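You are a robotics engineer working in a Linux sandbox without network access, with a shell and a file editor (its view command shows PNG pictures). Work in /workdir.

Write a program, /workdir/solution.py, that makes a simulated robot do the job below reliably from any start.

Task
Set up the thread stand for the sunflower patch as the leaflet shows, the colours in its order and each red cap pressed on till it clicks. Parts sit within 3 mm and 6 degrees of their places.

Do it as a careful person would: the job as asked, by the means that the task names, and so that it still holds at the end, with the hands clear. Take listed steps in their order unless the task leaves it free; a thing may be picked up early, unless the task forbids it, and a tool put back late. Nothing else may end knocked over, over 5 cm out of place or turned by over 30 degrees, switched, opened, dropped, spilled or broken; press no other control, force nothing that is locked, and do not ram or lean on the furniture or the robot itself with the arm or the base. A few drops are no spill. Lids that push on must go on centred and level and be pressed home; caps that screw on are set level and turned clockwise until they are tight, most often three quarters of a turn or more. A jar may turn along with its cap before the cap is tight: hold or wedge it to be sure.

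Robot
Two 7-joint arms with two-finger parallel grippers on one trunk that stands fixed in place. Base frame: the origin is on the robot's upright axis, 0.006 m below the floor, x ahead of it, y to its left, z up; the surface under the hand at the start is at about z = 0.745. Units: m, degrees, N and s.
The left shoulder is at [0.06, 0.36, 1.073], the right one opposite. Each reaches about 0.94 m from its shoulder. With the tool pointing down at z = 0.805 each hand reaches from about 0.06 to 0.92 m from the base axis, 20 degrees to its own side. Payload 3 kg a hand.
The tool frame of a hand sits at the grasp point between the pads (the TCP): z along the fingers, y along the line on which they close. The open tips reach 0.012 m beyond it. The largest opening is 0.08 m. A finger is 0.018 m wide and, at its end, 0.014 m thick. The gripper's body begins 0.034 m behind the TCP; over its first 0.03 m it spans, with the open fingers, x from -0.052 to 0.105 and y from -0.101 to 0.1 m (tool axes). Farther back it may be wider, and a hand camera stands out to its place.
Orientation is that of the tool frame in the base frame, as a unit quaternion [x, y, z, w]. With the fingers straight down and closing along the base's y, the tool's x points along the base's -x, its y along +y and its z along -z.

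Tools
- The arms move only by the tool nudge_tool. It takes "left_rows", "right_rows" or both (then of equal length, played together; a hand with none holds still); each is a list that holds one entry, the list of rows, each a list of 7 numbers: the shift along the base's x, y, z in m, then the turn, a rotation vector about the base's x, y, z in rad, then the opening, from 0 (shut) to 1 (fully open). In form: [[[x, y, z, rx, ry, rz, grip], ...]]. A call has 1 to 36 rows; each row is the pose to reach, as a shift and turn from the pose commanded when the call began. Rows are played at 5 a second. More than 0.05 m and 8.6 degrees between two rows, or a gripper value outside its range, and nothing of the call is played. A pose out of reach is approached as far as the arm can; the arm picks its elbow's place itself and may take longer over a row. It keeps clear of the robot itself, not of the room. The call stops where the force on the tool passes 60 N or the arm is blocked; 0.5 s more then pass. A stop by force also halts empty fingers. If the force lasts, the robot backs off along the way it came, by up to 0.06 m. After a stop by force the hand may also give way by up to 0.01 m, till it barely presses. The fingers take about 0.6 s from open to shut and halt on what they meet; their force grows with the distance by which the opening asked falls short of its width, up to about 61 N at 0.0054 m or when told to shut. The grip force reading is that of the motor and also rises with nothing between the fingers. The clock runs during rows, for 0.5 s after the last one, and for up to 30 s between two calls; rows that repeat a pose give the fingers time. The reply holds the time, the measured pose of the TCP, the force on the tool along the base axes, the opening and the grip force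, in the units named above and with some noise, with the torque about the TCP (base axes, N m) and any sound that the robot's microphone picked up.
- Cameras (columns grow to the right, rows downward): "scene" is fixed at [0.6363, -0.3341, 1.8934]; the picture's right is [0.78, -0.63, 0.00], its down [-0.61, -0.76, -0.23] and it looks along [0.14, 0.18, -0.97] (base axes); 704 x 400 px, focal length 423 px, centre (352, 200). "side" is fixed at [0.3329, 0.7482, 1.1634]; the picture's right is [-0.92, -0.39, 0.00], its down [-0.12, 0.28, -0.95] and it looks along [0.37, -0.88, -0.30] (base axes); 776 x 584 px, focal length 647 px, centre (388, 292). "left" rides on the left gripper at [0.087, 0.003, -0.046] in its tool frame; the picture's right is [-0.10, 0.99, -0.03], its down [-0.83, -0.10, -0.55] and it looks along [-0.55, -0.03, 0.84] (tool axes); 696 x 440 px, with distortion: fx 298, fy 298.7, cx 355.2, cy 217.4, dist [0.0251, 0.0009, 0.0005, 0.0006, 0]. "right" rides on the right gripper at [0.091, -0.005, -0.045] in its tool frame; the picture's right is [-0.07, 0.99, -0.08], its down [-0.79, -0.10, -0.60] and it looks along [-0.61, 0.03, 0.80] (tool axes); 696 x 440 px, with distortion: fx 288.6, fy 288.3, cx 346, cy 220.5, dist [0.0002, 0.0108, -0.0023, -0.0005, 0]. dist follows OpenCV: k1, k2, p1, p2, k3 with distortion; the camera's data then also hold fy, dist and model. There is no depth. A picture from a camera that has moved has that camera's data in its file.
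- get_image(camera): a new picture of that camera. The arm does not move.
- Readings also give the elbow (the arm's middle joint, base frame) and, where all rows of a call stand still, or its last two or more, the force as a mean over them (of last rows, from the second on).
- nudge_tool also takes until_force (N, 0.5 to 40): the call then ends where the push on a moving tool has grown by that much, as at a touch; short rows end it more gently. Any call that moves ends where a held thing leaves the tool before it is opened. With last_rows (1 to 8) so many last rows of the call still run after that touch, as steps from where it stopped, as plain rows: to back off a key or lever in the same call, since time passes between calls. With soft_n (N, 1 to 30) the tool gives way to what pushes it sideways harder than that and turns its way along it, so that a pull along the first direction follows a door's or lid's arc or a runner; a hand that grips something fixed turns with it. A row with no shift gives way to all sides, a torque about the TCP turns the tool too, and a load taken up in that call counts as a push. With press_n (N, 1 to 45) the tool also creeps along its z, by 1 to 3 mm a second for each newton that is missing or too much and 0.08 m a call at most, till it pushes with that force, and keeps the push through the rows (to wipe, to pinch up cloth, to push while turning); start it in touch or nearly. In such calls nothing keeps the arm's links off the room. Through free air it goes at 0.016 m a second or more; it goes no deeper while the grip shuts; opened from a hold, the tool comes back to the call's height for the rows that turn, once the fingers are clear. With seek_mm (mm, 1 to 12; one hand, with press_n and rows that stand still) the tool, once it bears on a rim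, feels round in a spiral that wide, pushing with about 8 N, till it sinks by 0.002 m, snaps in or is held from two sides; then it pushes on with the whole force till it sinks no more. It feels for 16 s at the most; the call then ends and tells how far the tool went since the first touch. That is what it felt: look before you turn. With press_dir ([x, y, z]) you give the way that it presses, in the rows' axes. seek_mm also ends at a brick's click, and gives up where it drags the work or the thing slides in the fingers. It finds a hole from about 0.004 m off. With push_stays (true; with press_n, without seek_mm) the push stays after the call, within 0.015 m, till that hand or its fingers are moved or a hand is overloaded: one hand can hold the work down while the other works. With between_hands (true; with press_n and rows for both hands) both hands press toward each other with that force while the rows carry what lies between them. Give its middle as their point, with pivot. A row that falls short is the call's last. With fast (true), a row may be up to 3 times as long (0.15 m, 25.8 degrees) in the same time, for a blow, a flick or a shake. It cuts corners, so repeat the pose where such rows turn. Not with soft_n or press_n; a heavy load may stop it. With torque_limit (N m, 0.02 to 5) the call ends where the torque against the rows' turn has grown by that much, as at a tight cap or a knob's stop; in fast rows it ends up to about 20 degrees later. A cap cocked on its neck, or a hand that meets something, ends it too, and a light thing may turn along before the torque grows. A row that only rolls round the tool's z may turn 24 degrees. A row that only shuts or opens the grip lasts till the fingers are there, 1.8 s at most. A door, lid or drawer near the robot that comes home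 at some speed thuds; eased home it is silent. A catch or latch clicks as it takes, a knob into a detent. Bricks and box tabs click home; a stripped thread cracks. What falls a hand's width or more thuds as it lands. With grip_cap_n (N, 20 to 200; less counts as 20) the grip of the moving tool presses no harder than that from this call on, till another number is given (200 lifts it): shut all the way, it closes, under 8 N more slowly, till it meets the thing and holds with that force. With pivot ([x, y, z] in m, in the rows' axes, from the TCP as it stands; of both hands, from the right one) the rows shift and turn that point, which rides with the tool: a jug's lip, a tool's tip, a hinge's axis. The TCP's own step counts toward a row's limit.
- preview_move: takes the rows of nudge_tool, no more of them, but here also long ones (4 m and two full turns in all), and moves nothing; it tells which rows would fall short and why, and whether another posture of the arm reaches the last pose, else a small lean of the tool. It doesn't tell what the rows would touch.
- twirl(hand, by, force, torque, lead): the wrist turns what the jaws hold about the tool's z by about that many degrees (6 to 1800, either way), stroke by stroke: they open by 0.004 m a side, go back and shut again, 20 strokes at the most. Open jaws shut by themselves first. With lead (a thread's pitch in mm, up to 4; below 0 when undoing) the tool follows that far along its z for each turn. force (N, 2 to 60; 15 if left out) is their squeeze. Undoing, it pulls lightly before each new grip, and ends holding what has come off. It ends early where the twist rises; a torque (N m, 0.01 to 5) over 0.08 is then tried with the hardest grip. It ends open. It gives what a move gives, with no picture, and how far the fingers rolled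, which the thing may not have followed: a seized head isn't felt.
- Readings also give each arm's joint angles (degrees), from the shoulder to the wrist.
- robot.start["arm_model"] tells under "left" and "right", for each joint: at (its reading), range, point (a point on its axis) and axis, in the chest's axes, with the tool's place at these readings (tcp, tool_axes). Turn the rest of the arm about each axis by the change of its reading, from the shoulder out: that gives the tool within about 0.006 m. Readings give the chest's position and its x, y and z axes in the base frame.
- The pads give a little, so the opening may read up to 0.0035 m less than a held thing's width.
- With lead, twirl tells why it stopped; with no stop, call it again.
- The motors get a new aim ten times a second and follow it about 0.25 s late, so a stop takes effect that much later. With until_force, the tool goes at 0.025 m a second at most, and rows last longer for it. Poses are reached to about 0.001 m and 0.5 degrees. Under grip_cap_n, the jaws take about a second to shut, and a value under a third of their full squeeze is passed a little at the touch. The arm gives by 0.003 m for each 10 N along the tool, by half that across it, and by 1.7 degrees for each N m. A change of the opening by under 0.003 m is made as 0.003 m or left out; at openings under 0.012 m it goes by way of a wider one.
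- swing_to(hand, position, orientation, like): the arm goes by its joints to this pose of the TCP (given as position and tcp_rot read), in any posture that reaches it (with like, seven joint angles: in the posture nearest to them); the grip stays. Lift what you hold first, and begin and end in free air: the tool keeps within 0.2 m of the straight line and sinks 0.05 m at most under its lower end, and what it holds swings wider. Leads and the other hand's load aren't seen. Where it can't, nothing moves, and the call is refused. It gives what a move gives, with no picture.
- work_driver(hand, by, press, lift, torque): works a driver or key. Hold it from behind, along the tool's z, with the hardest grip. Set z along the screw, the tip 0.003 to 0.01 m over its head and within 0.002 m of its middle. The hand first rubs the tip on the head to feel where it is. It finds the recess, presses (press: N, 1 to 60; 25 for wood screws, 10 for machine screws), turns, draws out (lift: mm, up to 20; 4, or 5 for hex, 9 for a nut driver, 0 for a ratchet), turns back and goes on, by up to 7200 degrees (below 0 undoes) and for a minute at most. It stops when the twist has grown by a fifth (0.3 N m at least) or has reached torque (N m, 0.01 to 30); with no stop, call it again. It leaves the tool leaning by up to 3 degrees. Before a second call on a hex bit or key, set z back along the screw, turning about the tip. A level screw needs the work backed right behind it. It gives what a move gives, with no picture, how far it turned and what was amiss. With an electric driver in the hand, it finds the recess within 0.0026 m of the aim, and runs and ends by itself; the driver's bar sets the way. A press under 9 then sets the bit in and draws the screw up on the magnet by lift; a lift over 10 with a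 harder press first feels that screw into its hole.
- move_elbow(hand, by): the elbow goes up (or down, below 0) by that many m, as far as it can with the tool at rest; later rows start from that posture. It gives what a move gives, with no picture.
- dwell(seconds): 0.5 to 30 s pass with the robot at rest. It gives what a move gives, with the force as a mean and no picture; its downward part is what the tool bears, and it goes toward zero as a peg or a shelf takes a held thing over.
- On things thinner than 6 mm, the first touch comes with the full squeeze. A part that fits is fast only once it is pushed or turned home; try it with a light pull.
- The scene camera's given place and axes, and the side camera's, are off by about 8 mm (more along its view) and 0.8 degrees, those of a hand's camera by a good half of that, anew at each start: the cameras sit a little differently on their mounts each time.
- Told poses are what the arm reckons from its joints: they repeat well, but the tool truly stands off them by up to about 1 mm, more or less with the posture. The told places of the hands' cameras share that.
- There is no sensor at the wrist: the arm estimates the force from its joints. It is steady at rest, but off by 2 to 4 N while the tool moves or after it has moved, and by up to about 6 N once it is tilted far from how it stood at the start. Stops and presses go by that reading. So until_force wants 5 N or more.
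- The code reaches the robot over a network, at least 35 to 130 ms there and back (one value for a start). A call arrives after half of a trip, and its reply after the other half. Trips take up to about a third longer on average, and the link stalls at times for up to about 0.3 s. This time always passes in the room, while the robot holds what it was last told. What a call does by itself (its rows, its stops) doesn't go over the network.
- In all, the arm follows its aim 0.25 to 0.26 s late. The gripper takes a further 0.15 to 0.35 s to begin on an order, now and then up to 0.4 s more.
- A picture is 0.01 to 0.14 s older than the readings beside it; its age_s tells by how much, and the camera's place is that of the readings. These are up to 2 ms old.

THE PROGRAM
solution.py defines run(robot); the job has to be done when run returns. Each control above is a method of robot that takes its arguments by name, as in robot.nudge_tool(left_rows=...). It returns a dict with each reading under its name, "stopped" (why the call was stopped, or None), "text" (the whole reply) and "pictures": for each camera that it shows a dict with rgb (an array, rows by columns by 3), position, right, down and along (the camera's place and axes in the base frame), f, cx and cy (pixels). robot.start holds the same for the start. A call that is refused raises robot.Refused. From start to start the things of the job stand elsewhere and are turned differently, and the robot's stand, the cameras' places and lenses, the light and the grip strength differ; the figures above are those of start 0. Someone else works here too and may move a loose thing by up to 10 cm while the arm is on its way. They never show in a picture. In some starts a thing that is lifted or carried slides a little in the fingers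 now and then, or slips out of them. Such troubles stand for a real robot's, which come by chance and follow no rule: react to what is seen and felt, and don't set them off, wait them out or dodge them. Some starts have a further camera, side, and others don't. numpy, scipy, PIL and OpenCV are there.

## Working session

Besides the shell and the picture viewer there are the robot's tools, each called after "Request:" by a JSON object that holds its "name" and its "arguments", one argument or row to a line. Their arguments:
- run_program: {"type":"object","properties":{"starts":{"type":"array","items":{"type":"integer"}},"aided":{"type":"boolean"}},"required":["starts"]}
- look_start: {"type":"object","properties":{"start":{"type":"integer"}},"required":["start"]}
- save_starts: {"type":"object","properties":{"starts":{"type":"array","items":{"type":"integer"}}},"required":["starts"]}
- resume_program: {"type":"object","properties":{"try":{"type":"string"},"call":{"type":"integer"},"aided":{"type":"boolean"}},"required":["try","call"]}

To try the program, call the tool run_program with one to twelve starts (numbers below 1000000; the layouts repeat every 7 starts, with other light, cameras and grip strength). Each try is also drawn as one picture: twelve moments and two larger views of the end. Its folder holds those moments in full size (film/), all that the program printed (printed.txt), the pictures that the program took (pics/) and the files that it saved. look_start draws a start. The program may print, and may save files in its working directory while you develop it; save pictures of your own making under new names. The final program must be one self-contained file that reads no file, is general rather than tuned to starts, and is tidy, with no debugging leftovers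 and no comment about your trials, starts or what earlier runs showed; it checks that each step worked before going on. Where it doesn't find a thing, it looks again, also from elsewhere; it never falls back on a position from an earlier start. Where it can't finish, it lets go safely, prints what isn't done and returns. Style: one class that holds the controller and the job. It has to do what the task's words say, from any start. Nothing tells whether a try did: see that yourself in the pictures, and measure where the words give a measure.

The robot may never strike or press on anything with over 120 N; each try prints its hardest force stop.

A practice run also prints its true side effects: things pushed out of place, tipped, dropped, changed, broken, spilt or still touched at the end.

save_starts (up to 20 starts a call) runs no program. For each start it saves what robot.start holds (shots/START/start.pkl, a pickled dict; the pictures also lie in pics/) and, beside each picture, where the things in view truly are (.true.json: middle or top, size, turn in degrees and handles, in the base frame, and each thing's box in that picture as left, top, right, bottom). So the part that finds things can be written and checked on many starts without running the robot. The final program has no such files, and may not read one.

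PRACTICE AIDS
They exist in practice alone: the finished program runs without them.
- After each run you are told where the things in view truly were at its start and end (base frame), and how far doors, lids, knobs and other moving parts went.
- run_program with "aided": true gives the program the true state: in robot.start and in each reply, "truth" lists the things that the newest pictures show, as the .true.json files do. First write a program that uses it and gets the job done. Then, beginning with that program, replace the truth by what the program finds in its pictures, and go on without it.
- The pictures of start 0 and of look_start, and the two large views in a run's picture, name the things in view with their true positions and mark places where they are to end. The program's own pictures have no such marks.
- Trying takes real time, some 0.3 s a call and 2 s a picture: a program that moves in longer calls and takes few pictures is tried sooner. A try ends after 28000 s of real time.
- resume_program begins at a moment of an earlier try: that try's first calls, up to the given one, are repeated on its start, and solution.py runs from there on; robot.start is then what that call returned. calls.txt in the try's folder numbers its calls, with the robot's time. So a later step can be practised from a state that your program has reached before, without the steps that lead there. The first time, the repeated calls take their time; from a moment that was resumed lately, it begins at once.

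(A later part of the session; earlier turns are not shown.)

```bash
cd /workdir && cat src/35_detect.py src/37_fallen.py
```

```text
# ---------------------------------------------------------------- finding things

def blobs(shot, tone):
    """Contours of the patches of a tone, over a range of thresholds."""
    red, green, blue = np.moveaxis(shot.rgb, 2, 0)
    grey = (red + green + blue) / 3
    measure, levels = {
        LIGHT: (grey, range(70, 250, 12)),
        DARK: (-grey, range(-150, -20, 12)),
        RED: ((red - green) / (red + green + 20), (0.18, 0.28, 0.4)),
        WOOD: ((red - blue) / (red + blue + 20), (0.2, 0.27, 0.34, 0.42)),
    }[tone]
    for level in levels:
        mask = cv2.morphologyEx((measure > level).astype(np.uint8), cv2.MORPH_OPEN, np.ones((3, 3)))
        contours, nesting = cv2.findContours(mask, cv2.RETR_CCOMP, cv2.CHAIN_APPROX_SIMPLE)
        for i, contour in enumerate(contours):
            if nesting[0, i, 3] < 0 and 40 < cv2.contourArea(contour) < 0.6 * mask.size:
                yield contour[:, 0].astype(np.float32)


def bar_guesses(shot, table, size):
    """Where a picture has two dark dots with the bar's four eyes between them."""
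    grey = shot.rgb.mean(2) + 10
    depth = 1 - grey / cv2.morphologyEx(grey, cv2.MORPH_CLOSE, np.ones((21, 21)))
    dots = []
    for level in (0.25, 0.45):
        for contour in cv2.findContours((depth > level).astype(np.uint8), cv2.RETR_LIST, cv2.CHAIN_APPROX_NONE)[0]:
            if 5 < len(contour) < 80:
                rim = at_height(shot, contour[:, 0], table + KIT.bar_h * MM * size)
                radii = span(rim, rim.mean(0)) / MM
                if radii.min() > 0.8 and radii.max() < 7.5:
                    dots.append(flat(rim.mean(0)) + table * UP)
    eyes = 0.5 + (np.arange(4)[:, None] - 1.5 + [0, -0.25, 0.25, 0.5]) * KIT.eye_pitch / (2 * KIT.socket_x)
    found = []
    for a, b in itertools.combinations(dots, 2):
        scale = span(a, b) / (2 * KIT.socket_x * MM)
        if abs(scale / size - 1) < 0.07 and all(span((a + b) / 2, t.p) > 6 * MM for t in found):
            shade = sample(grey, project(shot, a + eyes[..., None] * (b - a) + KIT.bar_h * MM * size * UP))
            if (shade[:, 0] < 0.92 * shade[:, 1:].min(1)).sum() >= 3 and shade[:, 1:].std() < 0.15 * shade.mean():
                found.append(make("bar", (a + b) / 2, yawed(bearing(b - a)), scale))
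    return found


def guesses(shot, kind, table, size):
    """Where patches in a picture have about the size and form of an upright thing."""
    if kind == "bar":
        return bar_guesses(shot, table, size)
    tone, length, width, z, fill = {
        "stand": (LIGHT, KIT.plate_x, KIT.plate_y, KIT.plate_h, (0.75, 1)),
        "reel": (LIGHT, KIT.reel_r, KIT.reel_r, KIT.reel_h, (0.68, 0.88)),
        "seat": (DARK, KIT.seat_r, KIT.seat_r, KIT.seat_h / 2, (0.68, 0.88)),
        "cap": (RED, KIT.cap_r, KIT.cap_r, KIT.cap_h / 2, (0.66, 0.92)),
        "block": (WOOD, KIT.block_x, KIT.block_y, KIT.block_h / 2, (0.6, 1)),
    }[kind]
    wanted = 2 * size * np.array([length, width])
    spare = 34 if kind == "block" else 14
    found = []
    for contour in blobs(shot, tone):
        plan = (at_height(shot, contour, table + z * MM * size)[:, :2] / MM).astype(np.float32)
        centre, sides, angle = cv2.minAreaRect(plan)
        if sides[0] < sides[1]:
            sides, angle = sides[::-1], angle + 90
        if ((sides > 0.88 * wanted - 4) & (sides < 1.08 * wanted + spare)).all():
            p = np.array([centre[0] * MM, centre[1] * MM, table])
            if fill[0] < cv2.contourArea(plan) / np.prod(sides) <= fill[1] and all(span(p, t.p) > 6 * MM for t in found):
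                found += [make(kind, p, yawed(angle + flip), size) for flip in ((0, 180) if kind == "stand" else (0,))]
    return found


def freedom_on_table(kind):
    return 8, 8, 0.3, 0, 0, 4 * (kind in ("stand", "bar", "block")), 0


def detect(shots, kind, table, size, others=()):
    """The things of a kind that stand on the table, best first: seen very clearly, or in several pictures."""
    groups = []
    for shot in shots:
        for guess in guesses(shot, kind, table, size):
            seen = fit([shot], slide([shot], guess, others, 8 * MM), others, freedom_on_table(kind))
            if seen.support > 0.55 and seen.share > 0.5:
                group = next((g for g in groups if span(g[0][1].p, seen.p) < 0.02), None)
                if group is None:
                    groups.append(group := [])
                group.append((id(shot), seen))
    ranked = []
    for group in groups:
        by_shot = dict(sorted(group, key=lambda entry: entry[1].support))
        if len(by_shot) > 1 or any(t.support > 0.85 and t.share > 0.75 for t in by_shot.values()):
            ranked.append((sum(t.support for t in by_shot.values()), max(by_shot.values(), key=lambda t: t.support)))
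    return [altered(thing, size=size) for _, thing in sorted(ranked, key=lambda entry: -entry[0])]


def table_height(shots, near):
    """The height at which the pictures, laid on a level plane, agree best."""
    plan = np.stack(np.meshgrid(np.arange(0.5, 0.95, 0.004), np.arange(-0.55, 0.55, 0.004), [0]), -1)[:, :, 0]
    heights = near + np.arange(-0.06, 0.07, 0.004)
    agreement = []
    for z in heights:
        layers = []
        for shot in shots:
            pixels = project(shot, plan + z * UP)
            layer = np.log(sample(shot.rgb, pixels) + 20)
            layer -= cv2.GaussianBlur(layer, (0, 0), 3)
            layers.append(np.clip(layer, -0.15, 0.15) * in_frame(shot, pixels)[..., None])
        agreement.append((np.sum(layers, 0) ** 2).sum() - np.square(layers).sum())
    return heights[np.argmax(agreement)] - KIT.seat_h * MM


def remount(shot, mount_error):
    """Sets a hand picture's camera to its told place, corrected by the mount's shift and turn."""
    shot.eye = shot.told_eye + shot.R @ mount_error[:3]
    shot.axes = turn(shot.R @ mount_error[3:]) @ shot.told_axes


def adjust(shots, things, mount_errors):
    """Refines the cameras' mounts, the things' places, their size and the table's height, all at once."""
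    first_thing = 14
    first_shot = first_thing + 3 * len(things)
    sigma = np.concatenate([([5 * MM] * 3 + [0.01] * 3) * 2, [0.03, 0.05], [0.03, 0.03, 0.1] * len(things),
                            [0.3 * MM] * 3 * len(shots)])
    drift = np.zeros(len(sigma))
    for rough in (True, True, False, False):
        rows, offsets, weights = [], [], []
        for (i, shot), (j, thing) in itertools.product(enumerate(shots), enumerate(things)):
            others = [t for t in things if t is not thing]
            seen = thing
            if rough:
                seen = fit([shot], slide([shot], thing, others, 0.015), others, freedom_on_table(thing.kind))
            edge = find_edges(shot, seen, others, 3 if rough else 2)
            if edge and edge.share > 0.4 and seen.support > 0.4:
                row = np.zeros((len(edge.points), len(sigma)))
                k = 6 * list(SIDE).index(shot.hand)
                row[:, k:k + 3] = -edge.slope @ shot.R
                row[:, k + 3:k + 6] = -np.cross(edge.points - shot.eye, edge.slope) @ shot.R
                row[:, 12] = edge.slope[:, 2]
                row[:, 13] = ((edge.points - seen.p) * edge.slope).sum(1)
                k = first_thing + 3 * j
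                row[:, k:k + 2] = edge.slope[:, :2]
                row[:, k + 2] = np.cross(edge.points - seen.p, edge.slope)[:, 2]
                row[:, first_shot + 3 * i:first_shot + 3 * i + 3] = -edge.slope
                rows.append(row)
                offsets.append(edge.offset + edge.slope @ (seen.p - thing.p)
                               + row[:, k + 2] * np.radians(bearing((seen.R @ thing.R.T)[:, 0])))
                weights.append(edge.clear * edge.weight)
        step = robust_solve(np.vstack(rows), np.concatenate(offsets), np.concatenate(weights), sigma ** -2, drift,
                            18 if rough else 2)
        drift[:first_shot] += step[:first_shot]
        for hand, change in zip(SIDE, step[:12].reshape(2, 6)):
            mount_errors[hand] += change
        for shot in shots:
            remount(shot, mount_errors[shot.hand])
        for thing, (x, y, yaw) in zip(things, step[first_thing:first_shot].reshape(-1, 3)):
            thing.p, thing.R = thing.p + [x, y, step[12]], turn(yaw * UP) @ thing.R
            thing.size *= 1 + step[13]


def colour_gaps(shares):
    """How far colours (shares of white) lie from each thread colour. Glare adds grey, which doesn't count."""
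    tint = np.asarray(shares)[..., None, :] @ [[1, 0], [-0.5, 0.866], [-0.5, -0.866]]
    hue, chroma = np.transpose(list(THREADS.values()))
    return (wrap(bearing(tint) - hue) / 35) ** 2 + np.log((np.linalg.norm(tint, axis=-1) + 0.005) / chroma) ** 2


def thread_shares(shots, reel, others):
    """The colour of a reel's thread as shares of its white flange, or None if no picture shows it."""
    ring = np.array([yawed(angle)[:, 0] for angle in range(0, 360, 15)])
    wall = np.array([spot(reel, *(out[:2] * KIT.thread_r), z) for z in (15, 25, 35, 45) for out in ring])
    top = np.array([spot(reel, *(out[:2] * 12), KIT.reel_h) for out in ring])
    shares = []
    for shot in shots:
        facing = (unit(shot.eye - wall) * np.tile(ring @ reel.R.T, (4, 1))).sum(1) > 0.25
        shown, top_shown = facing & in_sight(shot, wall, others), in_sight(shot, top, others)
        if shown.any() and top_shown.any():
            white = np.median(sample(shot.rgb, project(shot, top[top_shown])), 0)
            shares += list(sample(shot.rgb, project(shot, wall[shown])) / white)
    return np.median(shares, 0) if len(shares) >= 8 else None


def leaflet_guesses(shot, table):
    """Leaflets that would stand on a long straight edge of a large light patch."""
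    for contour in blobs(shot, LIGHT):
        if cv2.contourArea(contour) < 5000:
            continue
        corners = at_height(shot, cv2.approxPolyDP(contour, 3, True)[:, 0], table)
        for a, b in zip(corners, np.roll(corners, -1, 0)):
            size = span(a, b) / (KIT.leaflet_w * MM)
            if 0.8 < size < 1.2 and a[1] - b[1] > 0.15:
                slope = turn([np.radians(KIT.leaflet_slope), 0, 0])
                yield make("leaflet", (a + b) / 2, yawed(bearing(b - a)) @ slope, size)


def read_order(shot, leaflet, others):
    """The colours that a picture of the leaflet shows from left to right, and their misfit."""
    page = np.array([KIT.leaflet_w, KIT.leaflet_h])
    middles = (np.array(list(DRAWN_REELS.values()))[:, None] + np.arange(4)[:, None] * DRAWN_STEP - [0.5, 0]) * page
    patch = np.array(list(itertools.product((-2, 0, 2), (-2, 0, 2))))

    def on_page(xy):
        return leaflet.p + xy @ leaflet.R[:, :2].T * MM * leaflet.size

    shown = in_sight(shot, on_page(middles.reshape(-1, 2)), others).reshape(-1, 4).all(1)
    if not shown.any():
        return None, np.inf
    middles = middles[shown]
    white = np.percentile(sample(shot.rgb, project(shot, on_page(middles[:, :, None] + 16 * patch))), 70, axis=(1, 2))
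    readings = []
    for shift in itertools.product(range(-6, 7, 2), repeat=2):
        colours = sample(shot.rgb, project(shot, on_page(middles[:, :, None] + patch + shift)))
        gaps = colour_gaps(np.median(colours, 2) / white[:, None]).mean(0)
        places, threads = linear_sum_assignment(gaps)
        readings.append(([list(THREADS)[i] for i in threads], gaps[places, threads].max()))
    return min(readings, key=lambda reading: reading[1])


def find_leaflet(shots, table, others, hints=()):
    """The leaflet whose drawings read best in any of the pictures, with its 'order' and 'misfit'."""
    found = []
    for shot in shots:
        tried = []
        for guess in [*hints, *leaflet_guesses(shot, table)]:
            if all(span(guess.p, p) > 4 * MM for p in tried):
                tried.append(guess.p)
                leaflet = fit([shot], guess, others, (20, 20, 1, 0.5, 0.5, 3, 3), (10, 6, 3, 2))
                leaflet.order, leaflet.misfit = read_order(shot, leaflet, others)
                if leaflet.support > 0.5 and leaflet.misfit < 0.7:
                    found.append(leaflet)
    return min(found, key=lambda t: t.misfit, default=None)


# ---------------------------------------------------------------- finding fallen parts

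def blob_middles(shots, part, table):
    """Points where rays through patches of a round part's tone and size meet, the best attested first."""
    tones = {"seat": [DARK], "reel": [DARK, WOOD], "cap": [RED]}[part.kind]
    bundles, points = [], np.zeros((0, 3))
    for shot in shots:
        pixels = []
        for contour in (contour for tone in tones for contour in blobs(shot, tone)):
            centre, sides, _ = cv2.minAreaRect(contour)
            depth = (at_height(shot, np.array(centre), table) - shot.eye) @ shot.axes[:, 2]
            if 1 < max(sides) * depth / shot.focal[0] / (PARTS[part.kind][0] * MM) < 4.5:
                pixels.append(centre)
        bundles.append((shot.eye, unit(rays(shot, np.reshape(pixels, (-1, 2))))))
    for (eye_a, a), (eye_b, b) in itertools.combinations(bundles, 2):
        normal = np.cross(a[:, None], b)
        along = np.cross(b, normal) @ (eye_b - eye_a) / np.maximum((normal ** 2).sum(2), 1e-9)
        meeting = eye_a + along[..., None] * a[:, None]
        close = (abs(unit(normal) @ (eye_b - eye_a)) < 8 * MM) & (abs(meeting[..., 2] - table - 0.05) < 0.065)
        points = np.vstack([points, meeting[close]])
    while len(points):
        near = np.linalg.norm(points[:, None] - points, axis=2) < 0.012
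        group = near[near.sum(1).argmax()]
        yield points[group].mean(0)
        points = points[~group]


def round_guesses(shots, part, others, table):
    """A round part in all attitudes, wherever something of its tone lies that is not accounted for."""
    axes = [yawed(angle) @ turn([0, np.radians(tilt), 0]) @ UP
            for tilt, turns in ((0, 1), (22, 360), (45, 360), (68, 360), (90, 180)) for angle in range(0, turns, 20)]
    unknown = (point for point in blob_middles(shots, part, table) if not inside(point, others, 2 * MM))
    for point, axis in itertools.product(itertools.islice(unknown, 6), axes):
        guess = posed(part, point, pointing(axis))
        guess.p += max(table - surface(guess)[:, 2].min(), 0) * UP
        yield slide(shots, guess, others, 0.01)


def straight_edges(shot, others, table):
    """The ends, in pixels, of a picture's longest straight edges but for those of known things."""
    found = cv2.createLineSegmentDetector().detect(shot.rgb.mean(2).astype(np.uint8))[0]
    ends = np.zeros((0, 2, 2)) if found is None else found.reshape(-1, 2, 2).astype(float)
    lengths = np.linalg.norm(ends[:, 0] - ends[:, 1], axis=1)
    ground = at_height(shot, np.linspace(ends[:, 0], ends[:, 1], 7), table + 0.022)
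    known = hidden(shot.eye, ground.reshape(-1, 3), others + shot.fingers, 3 * MM).reshape(7, -1).mean(0) > 0.7
    return [ends[i] for i in np.argsort(-lengths) if lengths[i] > 25 and not known[i]][:40]


def rod_lines(shots, others, table):
    """Middles and directions of the straight edges on or above the table that are not accounted for."""
    edges = [straight_edges(shot, others, table) for shot in shots]
    pieces = [at_height(shot, ends, table + 6 * MM) for shot, found in zip(shots, edges) for ends in found]
    for (a, edges_a), (b, edges_b) in itertools.combinations(zip(shots, edges), 2):
        rays_a, rays_b = ([unit(rays(shot, ends)) for ends in found] for shot, found in ((a, edges_a), (b, edges_b)))
        for ray_a, ray_b in itertools.product(rays_a, rays_b):
            normal = unit(np.cross(*ray_b))
            piece = a.eye + ray_a * ((b.eye - a.eye) @ normal / (ray_a @ normal + 1e-9))[:, None]
            overlap = np.linalg.norm(unit(piece.mean(0) - b.eye) - unit(ray_b.mean(0))) < np.linalg.norm(ray_b[0] - ray_b[1]) / 2
            if overlap and abs(piece[:, 2] - table - 0.085).max() < 0.09 and piece[:, 2].max() > table + 0.012:
                pieces.append(piece)
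    lines = []
    for a, b in sorted(pieces, key=lambda piece: -np.linalg.norm(piece[0] - piece[1])):
        new = all(np.linalg.norm(np.cross([a - p, b - p], axis), axis=1).max() > 6 * MM for p, axis in lines)
        if new and 0.03 < np.linalg.norm(a - b) < 0.23 and not inside((a + b) / 2, others, 2 * MM):
            lines.append(((a + b) / 2, unit(b - a)))
    return lines


def rod_guesses(shots, part, others, table):
    """A mast or the bar along each straight edge, either way round or on either face."""
    for point, axis in rod_lines(shots, others, table)[:80]:
        if part.kind == "mast":
            attitudes = [pointing(axis), pointing(-axis)]
        else:
            attitudes = [pointing(axis) @ yawed(angle) @ turn([0, -np.pi / 2, 0]) for angle in (0, 90)]
        for R in attitudes:
            guess = slide(shots, posed(part, point, R), others, 0.01, pointing(axis).T[:2])
            yield slide(shots, guess, others, 0.08, [axis])


def hole_shows(shots, cap, others):
    """Whether the middle of a cap's upper face is dark, so that it truly is the underside; None if unseen."""
    points = np.array([spot(cap, x, y, KIT.cap_h) for x, y in ((0, 0), (9, 0), (0, 9), (-9, 0), (0, -9))])
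    shades = [sample(shot.rgb, project(shot, points))[:, 0] for shot in shots
              if unit(shot.eye - points[0]) @ cap.R[:, 2] > 0.3 and in_sight(shot, points, others).all()]
    return bool(np.mean([shade[0] / np.median(shade[1:]) for shade in shades]) < 0.8) if shades else None


def right_way_up(shots, part, others):
    """A part whose outline is the same upside down, with its axis as it truly points, or else upward."""
    if part.kind == "mast":
        return part
    part = flipped(part) if lean(part) > 90 else part
    if part.kind == "cap" and (hole_shows(shots, part, others) or hole_shows(shots, flipped(part), others) is False):
        return flipped(part)
    return part


def settled(part, table):
    """A part set level, and onto the table, if it was measured as nearly so."""
    R = part.R if part.kind == "bar" else pointing(part.R[:, 2])
    upward = max(np.vstack([R.T, -R.T]), key=lambda axis: axis[2])
    part, level = altered(part, R=R), posed(part, middle(part), turn(np.cross(upward, UP)) @ R)
    if abs(surface(level) - surface(part)).max() < 2.5 * MM:
        part = level
    height = surface(part)[:, 2].min() - table
    return altered(part, p=part.p - height * UP) if abs(height) < 3 * MM else part


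def find_fallen(shots, part, others, table, hints):
    """The places and attitudes in which several pictures show a part, the clearest first."""
    guesser = rod_guesses if part.kind in ("mast", "bar") else round_guesses
    guessed = sorted(guesser(shots, part, others, table), key=lambda guess: -guess.score)
    found = []
    for seen in [*hints, *guessed[:12]]:
        long_axis = seen.R[:, 0 if part.kind == "bar" else 2]
        for reaches in ((5, 4, 3), (3, 2, 2)):
            seen = slide(shots, seen, others, 0.012, [long_axis])
            seen = fit(shots, seen, others, (5, 5, 5, 8, 8, 8, 0), reaches, middle(seen))
        seen = slide(shots, seen, others, 0)
        if surface(seen)[:, 2].min() > table - 3 * MM and not inside(middle(seen) + 5 * MM * seen.R[:, 1], others, 0):
            found.append(settled(right_way_up(shots, seen, others), table))
    return sorted(found, key=lambda seen: -seen.score * seen.support)
```

```bash
cd /workdir && cat src/40_arm.py src/50_job.py
```

```text
# ---------------------------------------------------------------- arm geometry
# A pose is x, y, z of the TCP, then heading (where the camera stands and the fingers lean to),
# pitch (the fingers' lean from the vertical) and roll (about the heading).

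FINGERS_DOWN = np.diag([1.0, -1.0, -1.0])
FINGERTIP_EDGE = np.array([-9, 0, 12]) * MM
WRIST = 0.207
HAND_BODY = [box(24, 102, -60, -34), box(32, 102, -104, -60), box(16, 28, -100, -42, x=-36),
             box(19, 22, -76, -32, x=92), box(30, 8, -104, -62, x=56), box(62, 62, -270, -104)]


def attitude(poses):
    poses = np.asarray(poses, float)
    angles = np.stack([poses[..., 3], poses[..., 5], -poses[..., 4]], -1)
    return Rotation.from_euler("ZXY", angles, degrees=True).as_matrix() @ FINGERS_DOWN


def pose_of(p, R, near_heading=0):
    heading, roll, pitch = Rotation.from_matrix(R @ FINGERS_DOWN).as_euler("ZXY", degrees=True).T
    return np.concatenate([p, np.stack([near_heading + wrap(heading - near_heading), -pitch, roll], -1)], -1)


def shifted(poses, by):
    by = np.asarray(by, float)
    return poses + np.concatenate([by, 0 * by], -1)


def backed(poses, distance):
    """Poses drawn back along the fingers."""
    return shifted(poses, -distance * attitude(poses)[..., 2])


def moved_with(pose, before, after):
    """A pose that keeps its place against a thing that has moved."""
    change = after.R @ before.R.T
    return pose_of(after.p + change @ (pose[:3] - before.p), change @ attitude(pose), pose[3])


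def make_arm(start, hand):
    model, chest = start["arm_model"][hand], np.array(start["chest position"])
    p, R = np.array(start[hand + "_position"]), Rotation.from_quat(start[hand + "_tcp_rot"]).as_matrix()
    camera = make_shot(start["pictures"][hand])
    limits = np.radians(np.array(model["range"]) + [5, -5])
    limits[3, 0] = np.radians(34)  # the elbow stays a little bent
    return SimpleNamespace(
        hand=hand, side=SIDE[hand], at=np.radians(model["at"]), limits=limits, axes=unit(np.array(model["axis"])),
        points=model["point"] + chest, tcp=model["tcp"] + chest,
        tool=Rotation.from_matrix(np.transpose(model["tool_axes"])).as_matrix(),
        camera_p=(camera.eye - p) @ R, camera_R=R.T @ camera.axes,
        aim=pose_of(p, R, 180 * SIDE[hand]), free_moves=4, opening=FULL_OPENING, held=None)


def forward(arm, joints):
    """TCPs, tool axes, and the joints' points and axes for a batch of joint angles."""
    R, t = np.tile(np.eye(3), (len(joints), 1, 1)), np.zeros((len(joints), 3))
    points, axes = [], []
    for point, axis, angle in zip(arm.points, arm.axes, (joints - arm.at).T[..., None, None]):
        points.append(R @ point + t)
        axes.append(R @ axis)
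        cross = np.cross(np.eye(3), axis)
        R = R @ (np.eye(3) + np.sin(angle) * cross + (1 - np.cos(angle)) * (cross @ cross))
        t = points[-1] - R @ point
    return R @ arm.tcp + t, R @ arm.tool, np.stack(points, 1), np.stack(axes, 1)


def wound(arm, poses):
    """The poses with their headings counted the way round that the wrist can turn."""
    poses = np.array(poses, float)
    middle = bearing(poses[..., :3] - arm.points[0]) + 130 * arm.side
    poses[..., 3] = middle + wrap(poses[..., 3] - middle)
    return poses


def strain(arm, poses):
    """How near each pose takes the arm to its limits, from 0 to about 1; infinite if out of reach."""
    result = np.full(len(poses), np.inf)
    near = np.linalg.norm(poses[:, :3] - WRIST * attitude(poses)[:, :, 2] - arm.points[0], axis=1) < 0.81
    if not near.any():
        return result
    p, R = poses[near, :3], attitude(poses[near])
    outward = bearing(p - arm.points[0])
    low, high = arm.limits.T
    joints = np.tile(np.radians([0, 35, 0, 100, 0, 40, 0]), (len(p), 1))
    joints[:, 0] = np.radians(-arm.side * outward)
    twist = arm.side * (poses[near, 3] - outward) - 180
    joints[:, 6] = np.clip(np.radians(twist), low[6], high[6])
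    for _ in range(50):
        tcp, tool, points, axes = forward(arm, joints)
        miss = np.hstack([p - tcp, 0.15 * np.cross(tool, R, axis=1).sum(2)])
        jacobian = np.concatenate([np.cross(axes, tcp[:, None] - points), 0.3 * axes], 2)
        for _ in range(2):
            damped = jacobian.transpose(0, 2, 1) @ jacobian + 1e-4 * np.eye(6)
            step = (jacobian @ np.linalg.solve(damped, miss[..., None]))[..., 0]
            jacobian = jacobian * ~((joints <= low) & (step < 0) | (joints >= high) & (step > 0))[..., None]
        joints = np.clip(joints + step / np.maximum(1, abs(step).max(1) / 0.2)[:, None], low, high)
    room = np.minimum(np.degrees(np.minimum(joints - low, high - joints).min(1)), twist + 215)
    reached = (np.linalg.norm(miss, axis=1) < 0.5 * MM) & ((tool * R).sum((1, 2)) > 2.9)
    result[near] = np.where(reached, np.maximum(1 - room / 25, 0) ** 2, np.inf)
    return result


def hand_at(p, R, opening):
    """A hand as a thing in the room."""
    return SimpleNamespace(kind="hand", shape=finger_shape(opening) + HAND_BODY, p=p, R=R, size=1.0)


def hand_room(frames, opening, obstacles, load=()):
    """For each place and axes of the tool, how far hand and load stay from the obstacle points (0.05 at most).

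    The fingers are known better than the rest and count 4 mm more room than they have.
    """
    fingers = finger_shape(opening)
    solids = fingers + HAND_BODY + list(load)
    mid, half = (np.array([getattr(s, name) for s in solids])[:, None] for name in ("mid", "half"))
    credit = 4 * MM * (np.arange(len(solids)) < len(fingers))[:, None]
    low, high = (mid - half).min(0) - 0.05, (mid + half).max(0) + 0.05
    result = []
    for p, R in frames:
        local = (obstacles - p) @ R
        local = local[((local > low) & (local < high)).all(1)]
        result.append((np.linalg.norm(np.maximum(abs(local - mid) - half, 0), axis=2) + credit).min(initial=0.05))
    return np.array(result)


def clearance(arm, poses, opening, obstacles, table, load=()):
    """Like hand_room, but the forearm counts too, and the table, which only fingers and load may come near."""
    frames = list(zip(poses[:, :3], attitude(poses)))
    result = hand_room(frames, opening, obstacles, load)
    for i, (p, R) in enumerate(frames):
        back = unit(flat(arm.points[0] - p))
        wrist = p - WRIST * R[:, 2] + 0.088 * unit(back - (back @ R[:, 2]) * R[:, 2])
        tall = obstacles[obstacles[:, 2] > wrist[2] - 0.11] - wrist
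        forearm = unit(unit(flat(arm.points[0] - wrist)) + 0.3 * UP)
        beside = tall - np.clip(tall @ forearm, 0, 0.35)[:, None] * forearm
        beside = np.hypot(np.maximum(span(beside, 0) - 0.07, 0), beside[:, 2]) - 0.06
        lowest = min(wrist[2] - 0.06, *(p[2] + s.mid @ R[2] - s.half @ abs(R[2]) for s in HAND_BODY))
        result[i] = min(result[i], beside.min(initial=0.05), lowest - table)
    return result


def crowding(room):
    """The cost of having only so much room."""
    return np.where(room > 4.5 * MM, (6 * MM / np.maximum(room, MM)) ** 2, np.inf)


def fingertip_drop(pitch):
    """How far the fingers' lowest edge lies under the TCP."""
    return abs(attitude([0, 0, 0, 0, pitch, 0])[2]) @ abs(FINGERTIP_EDGE)


def line(a, b, stride):
    """Poses from a (left out) to b, at most a stride and 8 degrees apart."""
    count = int(np.ceil(max(1, np.linalg.norm(b[:3] - a[:3]) / stride, abs(b[3:] - a[3:]).sum() / 8)))
    return list(np.linspace(a, b, count + 1)[1:])


def arc(arm, a, b, stride, bulge):
    """Like a line, but it is the wrist that goes straight, or bulges toward the shoulder."""
    def wrist(poses):
        return -WRIST * flat(attitude(poses)[..., 2])

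    for count in itertools.count(len(line(a, b, stride))):
        t = np.linspace(0, 1, count + 1)[:, None]
        poses = a + t * (b - a)
        poses = shifted(poses, (1 - t) * wrist(a) + t * wrist(b) - wrist(poses)
                        + bulge * np.sin(np.pi * t) * unit(flat(arm.points[0] - poses[:, :3])))
        if np.linalg.norm(np.diff(poses[:, :3], axis=0), axis=1).max() <= stride + 1e-6:
            return list(poses[1:])


# ---------------------------------------------------------------- holding things

def hold_of(thing, p, R):
    """How a thing sits in the frame of a tool, and its width between the fingers."""
    across = abs(R[:, 1] @ thing.R)
    if thing.kind != "bar":
        across[:2] = np.linalg.norm(across[:2]), 0
    return SimpleNamespace(thing=thing, p=(thing.p - p) @ R, R=R.T @ thing.R,
                           width=2 * across @ PARTS[thing.kind] * MM * thing.size)


def reseated(hold, seen, p, R):
    """A hold with its thing where it was seen while the tool was at that place."""
    return altered(hold_of(seen, p, R), thing=hold.thing, width=hold.width)


def carried(hold, p, R):
    """The held thing as it stands in the room when the tool is at that place."""
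    return altered(hold.thing, p=p + R @ hold.p, R=R @ hold.R)


def hold_at(thing, point, pitch):
    """The hold with the TCP at a point in a thing's own frame, and the hand so pitched while the thing is upright."""
    upright = altered(thing, p=np.zeros(3), R=np.eye(3))
    return altered(hold_of(upright, np.array(point), attitude([0, 0, 0, 0, pitch, 0])), thing=thing)


def holds(thing):
    """The ways to hold a thing, each with its cost, the best first. The fingers close level."""
    offsets, pitches = [0], (50, 42, 35, 28, 20, 10, 0)
    if thing.kind == "bar":
        offsets, pitches = (0, -25, 25, -50, 50), (30, 20, 10, 0, -10)
    heights = {"reel": KIT.reel_h - np.array([18, 4]), "mast": [KIT.mast_h - 28]}.get(thing.kind, [0])
    options = []
    for offset, pitch, (rank, height) in itertools.product(offsets, pitches, enumerate(heights)):
        height = max(height * MM * thing.size, fingertip_drop(pitch) + 2 * MM)
        options.append((hold_at(thing, [offset * MM, 0, height], pitch), abs(pitch - 30) / 40 + abs(offset) / 60 + rank))
    return sorted(options, key=lambda option: option[1])


def fallen_grips(thing, table):
    """The ways for level fingers to take a part as it has fallen. A rod taken askew swings into line."""
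    along = thing.R[:, 0 if thing.kind == "bar" else 2]
    level = abs(along[2]) < 0.01
    rod_like = thing.kind in ("mast", "bar")
    turns = range(0, 360, 20 if abs(along[2]) > 0.99 else 90 if level and not rod_like else 180)
    skews = (0, -20, 20, -40, 40) if level and rod_like else (0,)
    offsets = {"mast": (0, -30, 30, -55, 55), "bar": (0, -40, 40, -70, 70), "reel": (0, -13, 13, -29, 29)}.get(thing.kind, (0,))
    for angle, skew, offset, pitch in itertools.product(turns, skews, offsets, (-10, 0, 15, 30, 42, 50)):
        point = middle(thing) + offset * MM * thing.size * along
        lined_up = altered(thing, p=point + yawed(skew) @ (thing.p - point), R=yawed(skew) @ thing.R)
        for bite in {min(depth, point[2] - table - 1 * MM) for depth in (11 * MM, 4.5 * MM)}:
            pose = np.array([*point + (fingertip_drop(pitch) - bite) * UP, bearing(along) + angle + skew, pitch, 0])
            hold = altered(hold_of(lined_up, pose[:3], attitude(pose)), thing=thing)
            swath = (hold.width + 0.03 * abs(np.sin(np.radians(skew)))) / np.cos(np.radians(skew))
            if offset == 0 or angle % 180 == 0:
                yield SimpleNamespace(pose=pose, hold=hold, opening=swath + 2 * PICK_GAP, swung=lined_up if skew else None,
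                                      cost=abs(pitch - 15) / 60 + abs(skew) / 15 + abs(offset) / 100 - 50 * bite)


def second_holds(first):
    """The holds by which the other hand can take a held part: cost, hold, and its place in the first tool's frame."""
    origin, axes = np.zeros(3), np.eye(3)
    thing = carried(first, origin, axes)
    first_hand = surface(hand_at(origin, axes, first.width))
    first_hand = first_hand[np.linalg.norm(first_hand, axis=1) < 0.2]
    options = []
    for (hold, cost), way_up in itertools.product(holds(first.thing), [thing, flipped(thing)][:1 + (thing.kind in REVERSIBLE)]):
        tools = [way_up.R @ yawed(spin) @ hold.R.T for spin in range(0, 360, 180 if thing.kind == "bar" else 15)]
        frames = [(way_up.p - R @ hold.p, R) for R in tools if R[2, 2] < 0.3]
        costs = cost + crowding(np.minimum(*(hand_room(frames, hold.width + gap, first_hand) for gap in (0, 2 * PICK_GAP))))
        options += [SimpleNamespace(cost=c, hold=hold, p=p, R=R) for c, (p, R) in zip(costs, frames) if c < np.inf]
    return sorted(options, key=lambda option: option.cost)


def hand_poses(arm, hold, p, R):
    """All poses in which a hold has its thing at that place; turning it about its axis changes nothing."""
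    spins = np.radians(np.arange(0, 360, 180 if hold.thing.kind == "bar" else 10))
    tool = R @ turn(spins[:, None] * UP) @ hold.R.T
    return wound(arm, pose_of(p - tool @ hold.p, tool))


def nearest_pose(hold, p, R, pose):
    """The pose that has the held thing at that place with the least turn from a given pose."""
    change = R.T @ attitude(pose) @ hold.R
    spin = np.degrees(np.arctan2(change[1, 0] - change[0, 1], change[0, 0] + change[1, 1]))
    tool = R @ yawed(180 * round(spin / 180) if hold.thing.kind == "bar" else spin) @ hold.R.T
    return pose_of(p - tool @ hold.p, tool, pose[3])


def load_boxes(hold):
    """Boxes in the tool frame that cover a held thing."""
    if hold is None:
        return []
    points = surface(carried(hold, np.zeros(3), np.eye(3)))
    points = points[np.argsort(points @ hold.R[:, 0 if hold.thing.kind == "bar" else 2])]
    return [SimpleNamespace(mid=(part.min(0) + part.max(0)) / 2, half=np.ptp(part, axis=0) / 2)
            for part in np.array_split(points, 8)]


class ThreadStandJob:
    """The controller of both arms, and the job that they do."""

    def __init__(self, robot):
        self.robot = robot
        self.readings = dict(robot.start)
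        self.arms = [make_arm(robot.start, hand) for hand in SIDE]
        self.mount_errors = {hand: np.zeros(6) for hand in SIDE}
        self.calibrated = False
        self.table, self.size = 0.745, 1.0
        self.things = []
        self.stand = None
        self.working = None
        self.work_area = None
        self.order = []
        self.clicks = 0

    def note(self, *words):
        pass

    # ------------------------------------------------------------ moving

    def measured(self, arm):
        R = Rotation.from_quat(self.readings[arm.hand + "_tcp_rot"]).as_matrix()
        return pose_of(self.readings[arm.hand + "_position"], R, arm.aim[3])

    def width(self, arm):
        return self.readings[arm.hand + "_gripper_width"]

    def rows(self, arm, poses):
        poses = np.array(poses)
        turns = Rotation.from_matrix(attitude(poses) @ attitude(arm.aim).T).as_rotvec()
        grip = np.full((len(poses), 1), np.clip(arm.opening / FULL_OPENING, 0, 1))
        return {arm.hand + "_rows": [np.hstack([poses[:, :3] - arm.aim[:3], turns, grip]).tolist()]}

    def play(self, arm, poses, **options):
        """Plays poses as rows; tells whether the hand got to the last one."""
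        for first in range(0, len(poses), 36):
            batch = poses[first:first + 36]
            reply = self.robot.nudge_tool(**self.rows(arm, batch), **options)
            self.readings.update(reply)
            self.clicks += bool(re.search(r"heard:.*(snap|click)", reply["text"]))
            if "left the tool" in reply["text"]:
                self.readings.update(self.robot.dwell(seconds=2))  # the fingers shut, the thing comes to rest
            arm.aim = min(batch[::-1], key=lambda pose: np.linalg.norm(pose[:3] - self.measured(arm)[:3])
                          + abs(wrap(pose[3] - self.measured(arm)[3])) * MM)
            miss = self.measured(arm) - batch[-1]
            if reply["stopped"] or "press_n" in options or np.linalg.norm(miss[:3]) > 2.5 * MM:
                arm.aim, arm.free_moves = self.measured(arm), 0
                if reply["stopped"] or "out of reach" in reply["text"]:
                    return False
            else:
                # The hand settles a little off its aim, anew each time: the mean miss tells the true aim.
                arm.free_moves += 1
                arm.aim = batch[-1] + miss / min(arm.free_moves, 6)
        return True

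    def glide(self, arm, pose, stride=0.02, **options):
        return self.play(arm, line(arm.aim, pose, stride), **options)

    def set_fingers(self, arm, opening, **options):
        arm.opening = opening
        self.play(arm, [arm.aim] * 2, **options)

    def others(self, *left_out):
        """The things that stand in the room, but for the given ones."""
        held = [arm.held.thing for arm in self.arms if arm.held]
        return [t for t in self.things if not any(t is other for other in (*left_out, *held))]

    def partner(self, arm):
        return next(other for other in self.arms if other is not arm)

    def in_hand(self, arm):
        """The held thing as it stands in the room."""
        now = self.measured(arm)
        return carried(arm.held, now[:3], attitude(now))

    def busy_hand(self, arm):
        """A hand that holds something stays where it is: a list with that hand, or else an empty one."""
        now = self.measured(arm)
        return [hand_at(now[:3], attitude(now), self.width(arm))] if arm.held else []

    def obstacles(self, arm):
        other = self.partner(arm)
        return surface(*self.others(), *self.busy_hand(other), *([self.in_hand(other)] if other.held else []))

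    def route(self, arm, start, goal, stride):
        """Poses that go up, across and down, within reach and just high enough to clear everything."""
        obstacles, load = self.obstacles(arm), load_boxes(arm.held)
        for z in min(start[2], goal[2]) + np.arange(0, 0.36, 0.012):
            a, b = (shifted(pose, max(z - pose[2], 0) * UP) for pose in (start, goal))
            for bulge in (0, 0.04, 0.08, 0.14, 0):
                across = np.array([a] + arc(arm, a, b, 0.02, bulge))
                if np.isfinite(strain(arm, across[2:-2:2])).all():
                    break
            if clearance(arm, across, arm.opening, obstacles, self.table, load).min() > 0.018:
                break
        legs = [line(start, a, stride), arc(arm, a, b, stride, bulge), line(b, goal, stride / 2)]
        return [pose for leg in legs for pose in leg + leg[-1:] * (len(leg) > 1)]

    def travel(self, arm, goal):
        """Takes a hand through free air, once the other one, if it is empty, is out of the way."""
        if not self.partner(arm).held:
            self.park(self.partner(arm))
            self.working = arm
        return self.play(arm, self.route(arm, arm.aim, goal, 0.025 if arm.held else 0.045))

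    def park(self, arm):
        rest = np.array([0.45, 0.48 * arm.side, self.table + 0.3, 60 * arm.side, 10, 0])
        if not self.calibrated:
            rest[3] = arm.aim[3]
        if span(arm.aim[:3], rest[:3]) > 0.02:
            self.play(arm, self.route(arm, arm.aim, rest, 0.045))

    # ------------------------------------------------------------ looking

    def look(self, arm):
        shot = make_shot(self.robot.get_image(camera=arm.hand)["pictures"][arm.hand], arm.hand)
        shot.told_eye, shot.told_axes = shot.eye, shot.axes
        shot.R = shot.axes @ arm.camera_R.T
        shot.p = shot.eye - shot.R @ arm.camera_p
        shot.fingers = [SimpleNamespace(shape=finger_shape(self.width(arm)), p=shot.p, R=shot.R, size=1),
                        *self.busy_hand(self.partner(arm))]
        if self.calibrated:
            shot.slack = 1.5 * MM
        remount(shot, self.mount_errors[arm.hand])
        return shot

    def view_pose(self, arm, target, distance, heading, pitch):
        """The pose that has the target a little above the middle of the hand's picture."""
        pose = np.array([0, 0, 0, heading, pitch, 0], float)
        pose[:3] = target - attitude(pose) @ (arm.camera_p + arm.camera_R @ unit(np.array([0, -0.12, 1])) * distance)
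        return pose

    def look_at(self, target, distance, direction, arms=None, unlike=()):
        """A picture of a point from about that far and along about that direction, or None.

        unlike: pictures whose viewpoints are not to be taken again.
        """
        options = []
        for arm in arms or [arm for arm in self.arms if arm.held] or self.arms:
            views = itertools.product(distance * np.array([1, 1.25, 1.6]), range(0, 360, 20), (-45, -30, -15, 0, 15, 25, 35))
            poses = wound(arm, [self.view_pose(arm, target, *view) for view in views])
            eyes = poses[:, :3] + attitude(poses) @ arm.camera_p
            cost = (strain(arm, poses) + 4 * np.linalg.norm((target - eyes) / distance - unit(direction), axis=1)
                    + abs(poses[:, 3] - arm.aim[3]) / 200 + span(poses[:, :3], arm.aim[:3])
                    + sum(10 * (np.linalg.norm(unit(target - eyes) - unit(target - shot.eye), axis=1) < 0.35) for shot in unlike))
            obstacles = self.obstacles(arm)
            options += [(c, arm, pose, obstacles) for c, pose in zip(cost, poses) if c < np.inf and pose[2] > self.table + 0.06]
        for _, arm, pose, obstacles in sorted(options, key=lambda option: option[0])[:60]:
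            if clearance(arm, pose[None], arm.opening, obstacles, self.table, load_boxes(arm.held))[0] > 0.03:
                self.travel(arm, pose)
                return self.look(arm)
        return None

    def look_around(self, target, distance):
        """Pictures of a point from three sides."""
        shots = []
        for direction in ([0.2, 0, -1], [0.4, 0.55, -1], [0.4, -0.55, -1]):
            shots += filter(None, [self.look_at(target, distance, direction, unlike=shots)])
        return shots

    def sweep(self, y):
        """Pictures of each half of the table by its own hand, from three sides."""
        shots = []
        for arm in self.arms:
            views = [(0.78, 0, 0.45, 175, 5), (0.62, 0.12, 0.38, 95, 25), (0.74, 0, 0.36, 10, 30)]
            for x, outward, distance, heading, pitch in views if abs(arm.aim[3]) > 90 else views[::-1]:
                target = np.array([x, (y + outward) * arm.side, self.table])
                self.travel(arm, self.view_pose(arm, target, distance, heading * arm.side, pitch))
                shots.append(self.look(arm))
        return shots

    def take_stock(self, shots):
        """Lists what stands on the table; tells whether the whole kit is among it."""
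        self.things = []
        complete = True
        for kind, count in (("stand", 1), ("block", 1), ("reel", 4), ("seat", 4), ("cap", 4), ("bar", 1)):
            found = detect(shots, kind, self.table, self.size, self.things)
            self.note("stock", kind, [(t.p[:2].round(3), round(t.support, 2)) for t in found])
            self.things += found if kind == "reel" else found[:count]
            complete &= len(found) >= count
        self.stand = next(iter(self.all_of("stand")), None)
        return complete

    def all_of(self, kind):
        return [t for t in self.things if t.kind == kind]

    def calibrate(self, shots):
        adjust(shots, self.things, self.mount_errors)
        self.table, self.size = self.stand.p[2], self.stand.size
        self.note("calibrated", self.table, self.size, self.mount_errors)

    def level_things(self):
        for thing in self.things:
            thing.p[2] = self.table

    def survey(self):
        """Finds the kit, and calibrates the hand cameras on it."""
        shots = self.sweep(0.18)
        self.table = table_height(shots, self.table)
        self.note("table", self.table)
        self.size = 0.97
        for y in (0.4, 0.05, None):
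            complete = self.take_stock(shots)
            if self.stand:
                self.level_things()
                self.calibrate(shots)
                complete = self.take_stock(shots)
            if complete or y is None:
                break
            shots += self.sweep(y)
        if not complete:
            raise RuntimeError("parts of the kit were not found")
        self.calibrated = True
        block = self.all_of("block")[0]
        loose = list(self.things)
        self.things += [make("mast", spot(block, x, 0, KIT.block_floor), size=self.size)
                        for x in (-KIT.block_hole, KIT.block_hole)]
        for arm in self.arms[::-1]:
            for sideways in (0.45, -0.15):
                shots.append(self.look_at(self.stand.p + 0.02 * UP, 0.24, [0.2, -sideways * arm.side, -1], [arm]))
        shots = [shot for shot in shots if shot]
        masts, self.things = self.all_of("mast"), loose
        self.level_things()
        self.calibrate(shots)
        self.work_area = cv2.convexHull(np.float32([t.p[:2] for t in self.things]))
        for mast, place in zip(masts, places_on(block, "mast")):
            self.things.append(altered(mast, p=spot(block, *place.at), size=self.size, place=place))
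        return shots

    def name_reels(self, shots):
        reels = self.all_of("reel")
        gaps = []
        for reel in reels:
            shares = thread_shares(shots, reel, self.others(reel))
            if shares is None:
                shot = self.look_at(reel.p, 0.25, [0.7, 0, -1])
                shares = thread_shares([shot] if shot else [], reel, self.others(reel))
            gaps.append(colour_gaps(np.ones(3) if shares is None else shares))
            self.note("reel", reel.p, shares, gaps[-1].round(2))
        for i, j in zip(*linear_sum_assignment(gaps)):
            reels[i].colour = list(THREADS)[j]

    def read_leaflet(self, shots):
        """The colours for spindles 1 to 4, once two pictures more are for them than against."""
        fixed = [make_shot(picture) for name, picture in self.robot.start["pictures"].items() if name not in SIDE]
        readings = [find_leaflet([shot], self.table, self.things) for shot in shots + fixed]
        for sideways in (0, 0.4, -0.4, 0.8, -0.8, None):
            readings = [leaflet for leaflet in readings if leaflet]
            orders = [leaflet.order for leaflet in readings]
            self.note("leaflet", [(t.p.round(3), t.order, round(t.misfit, 2)) for t in readings])
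            for leaflet in readings:
                if 2 * orders.count(leaflet.order) >= len(orders) + 2:
                    self.things.append(leaflet)
                    return leaflet.order
            if sideways is not None:
                target = spot(readings[0], 30, 110) if readings else np.array([1.05, sideways / 2, self.table + 0.1])
                shot = self.look_at(target, 0.5, [1, sideways, -0.8])
                readings.append(shot and find_leaflet([shot], self.table, self.things, readings[:1]))
        raise RuntimeError("the leaflet could not be read")
```

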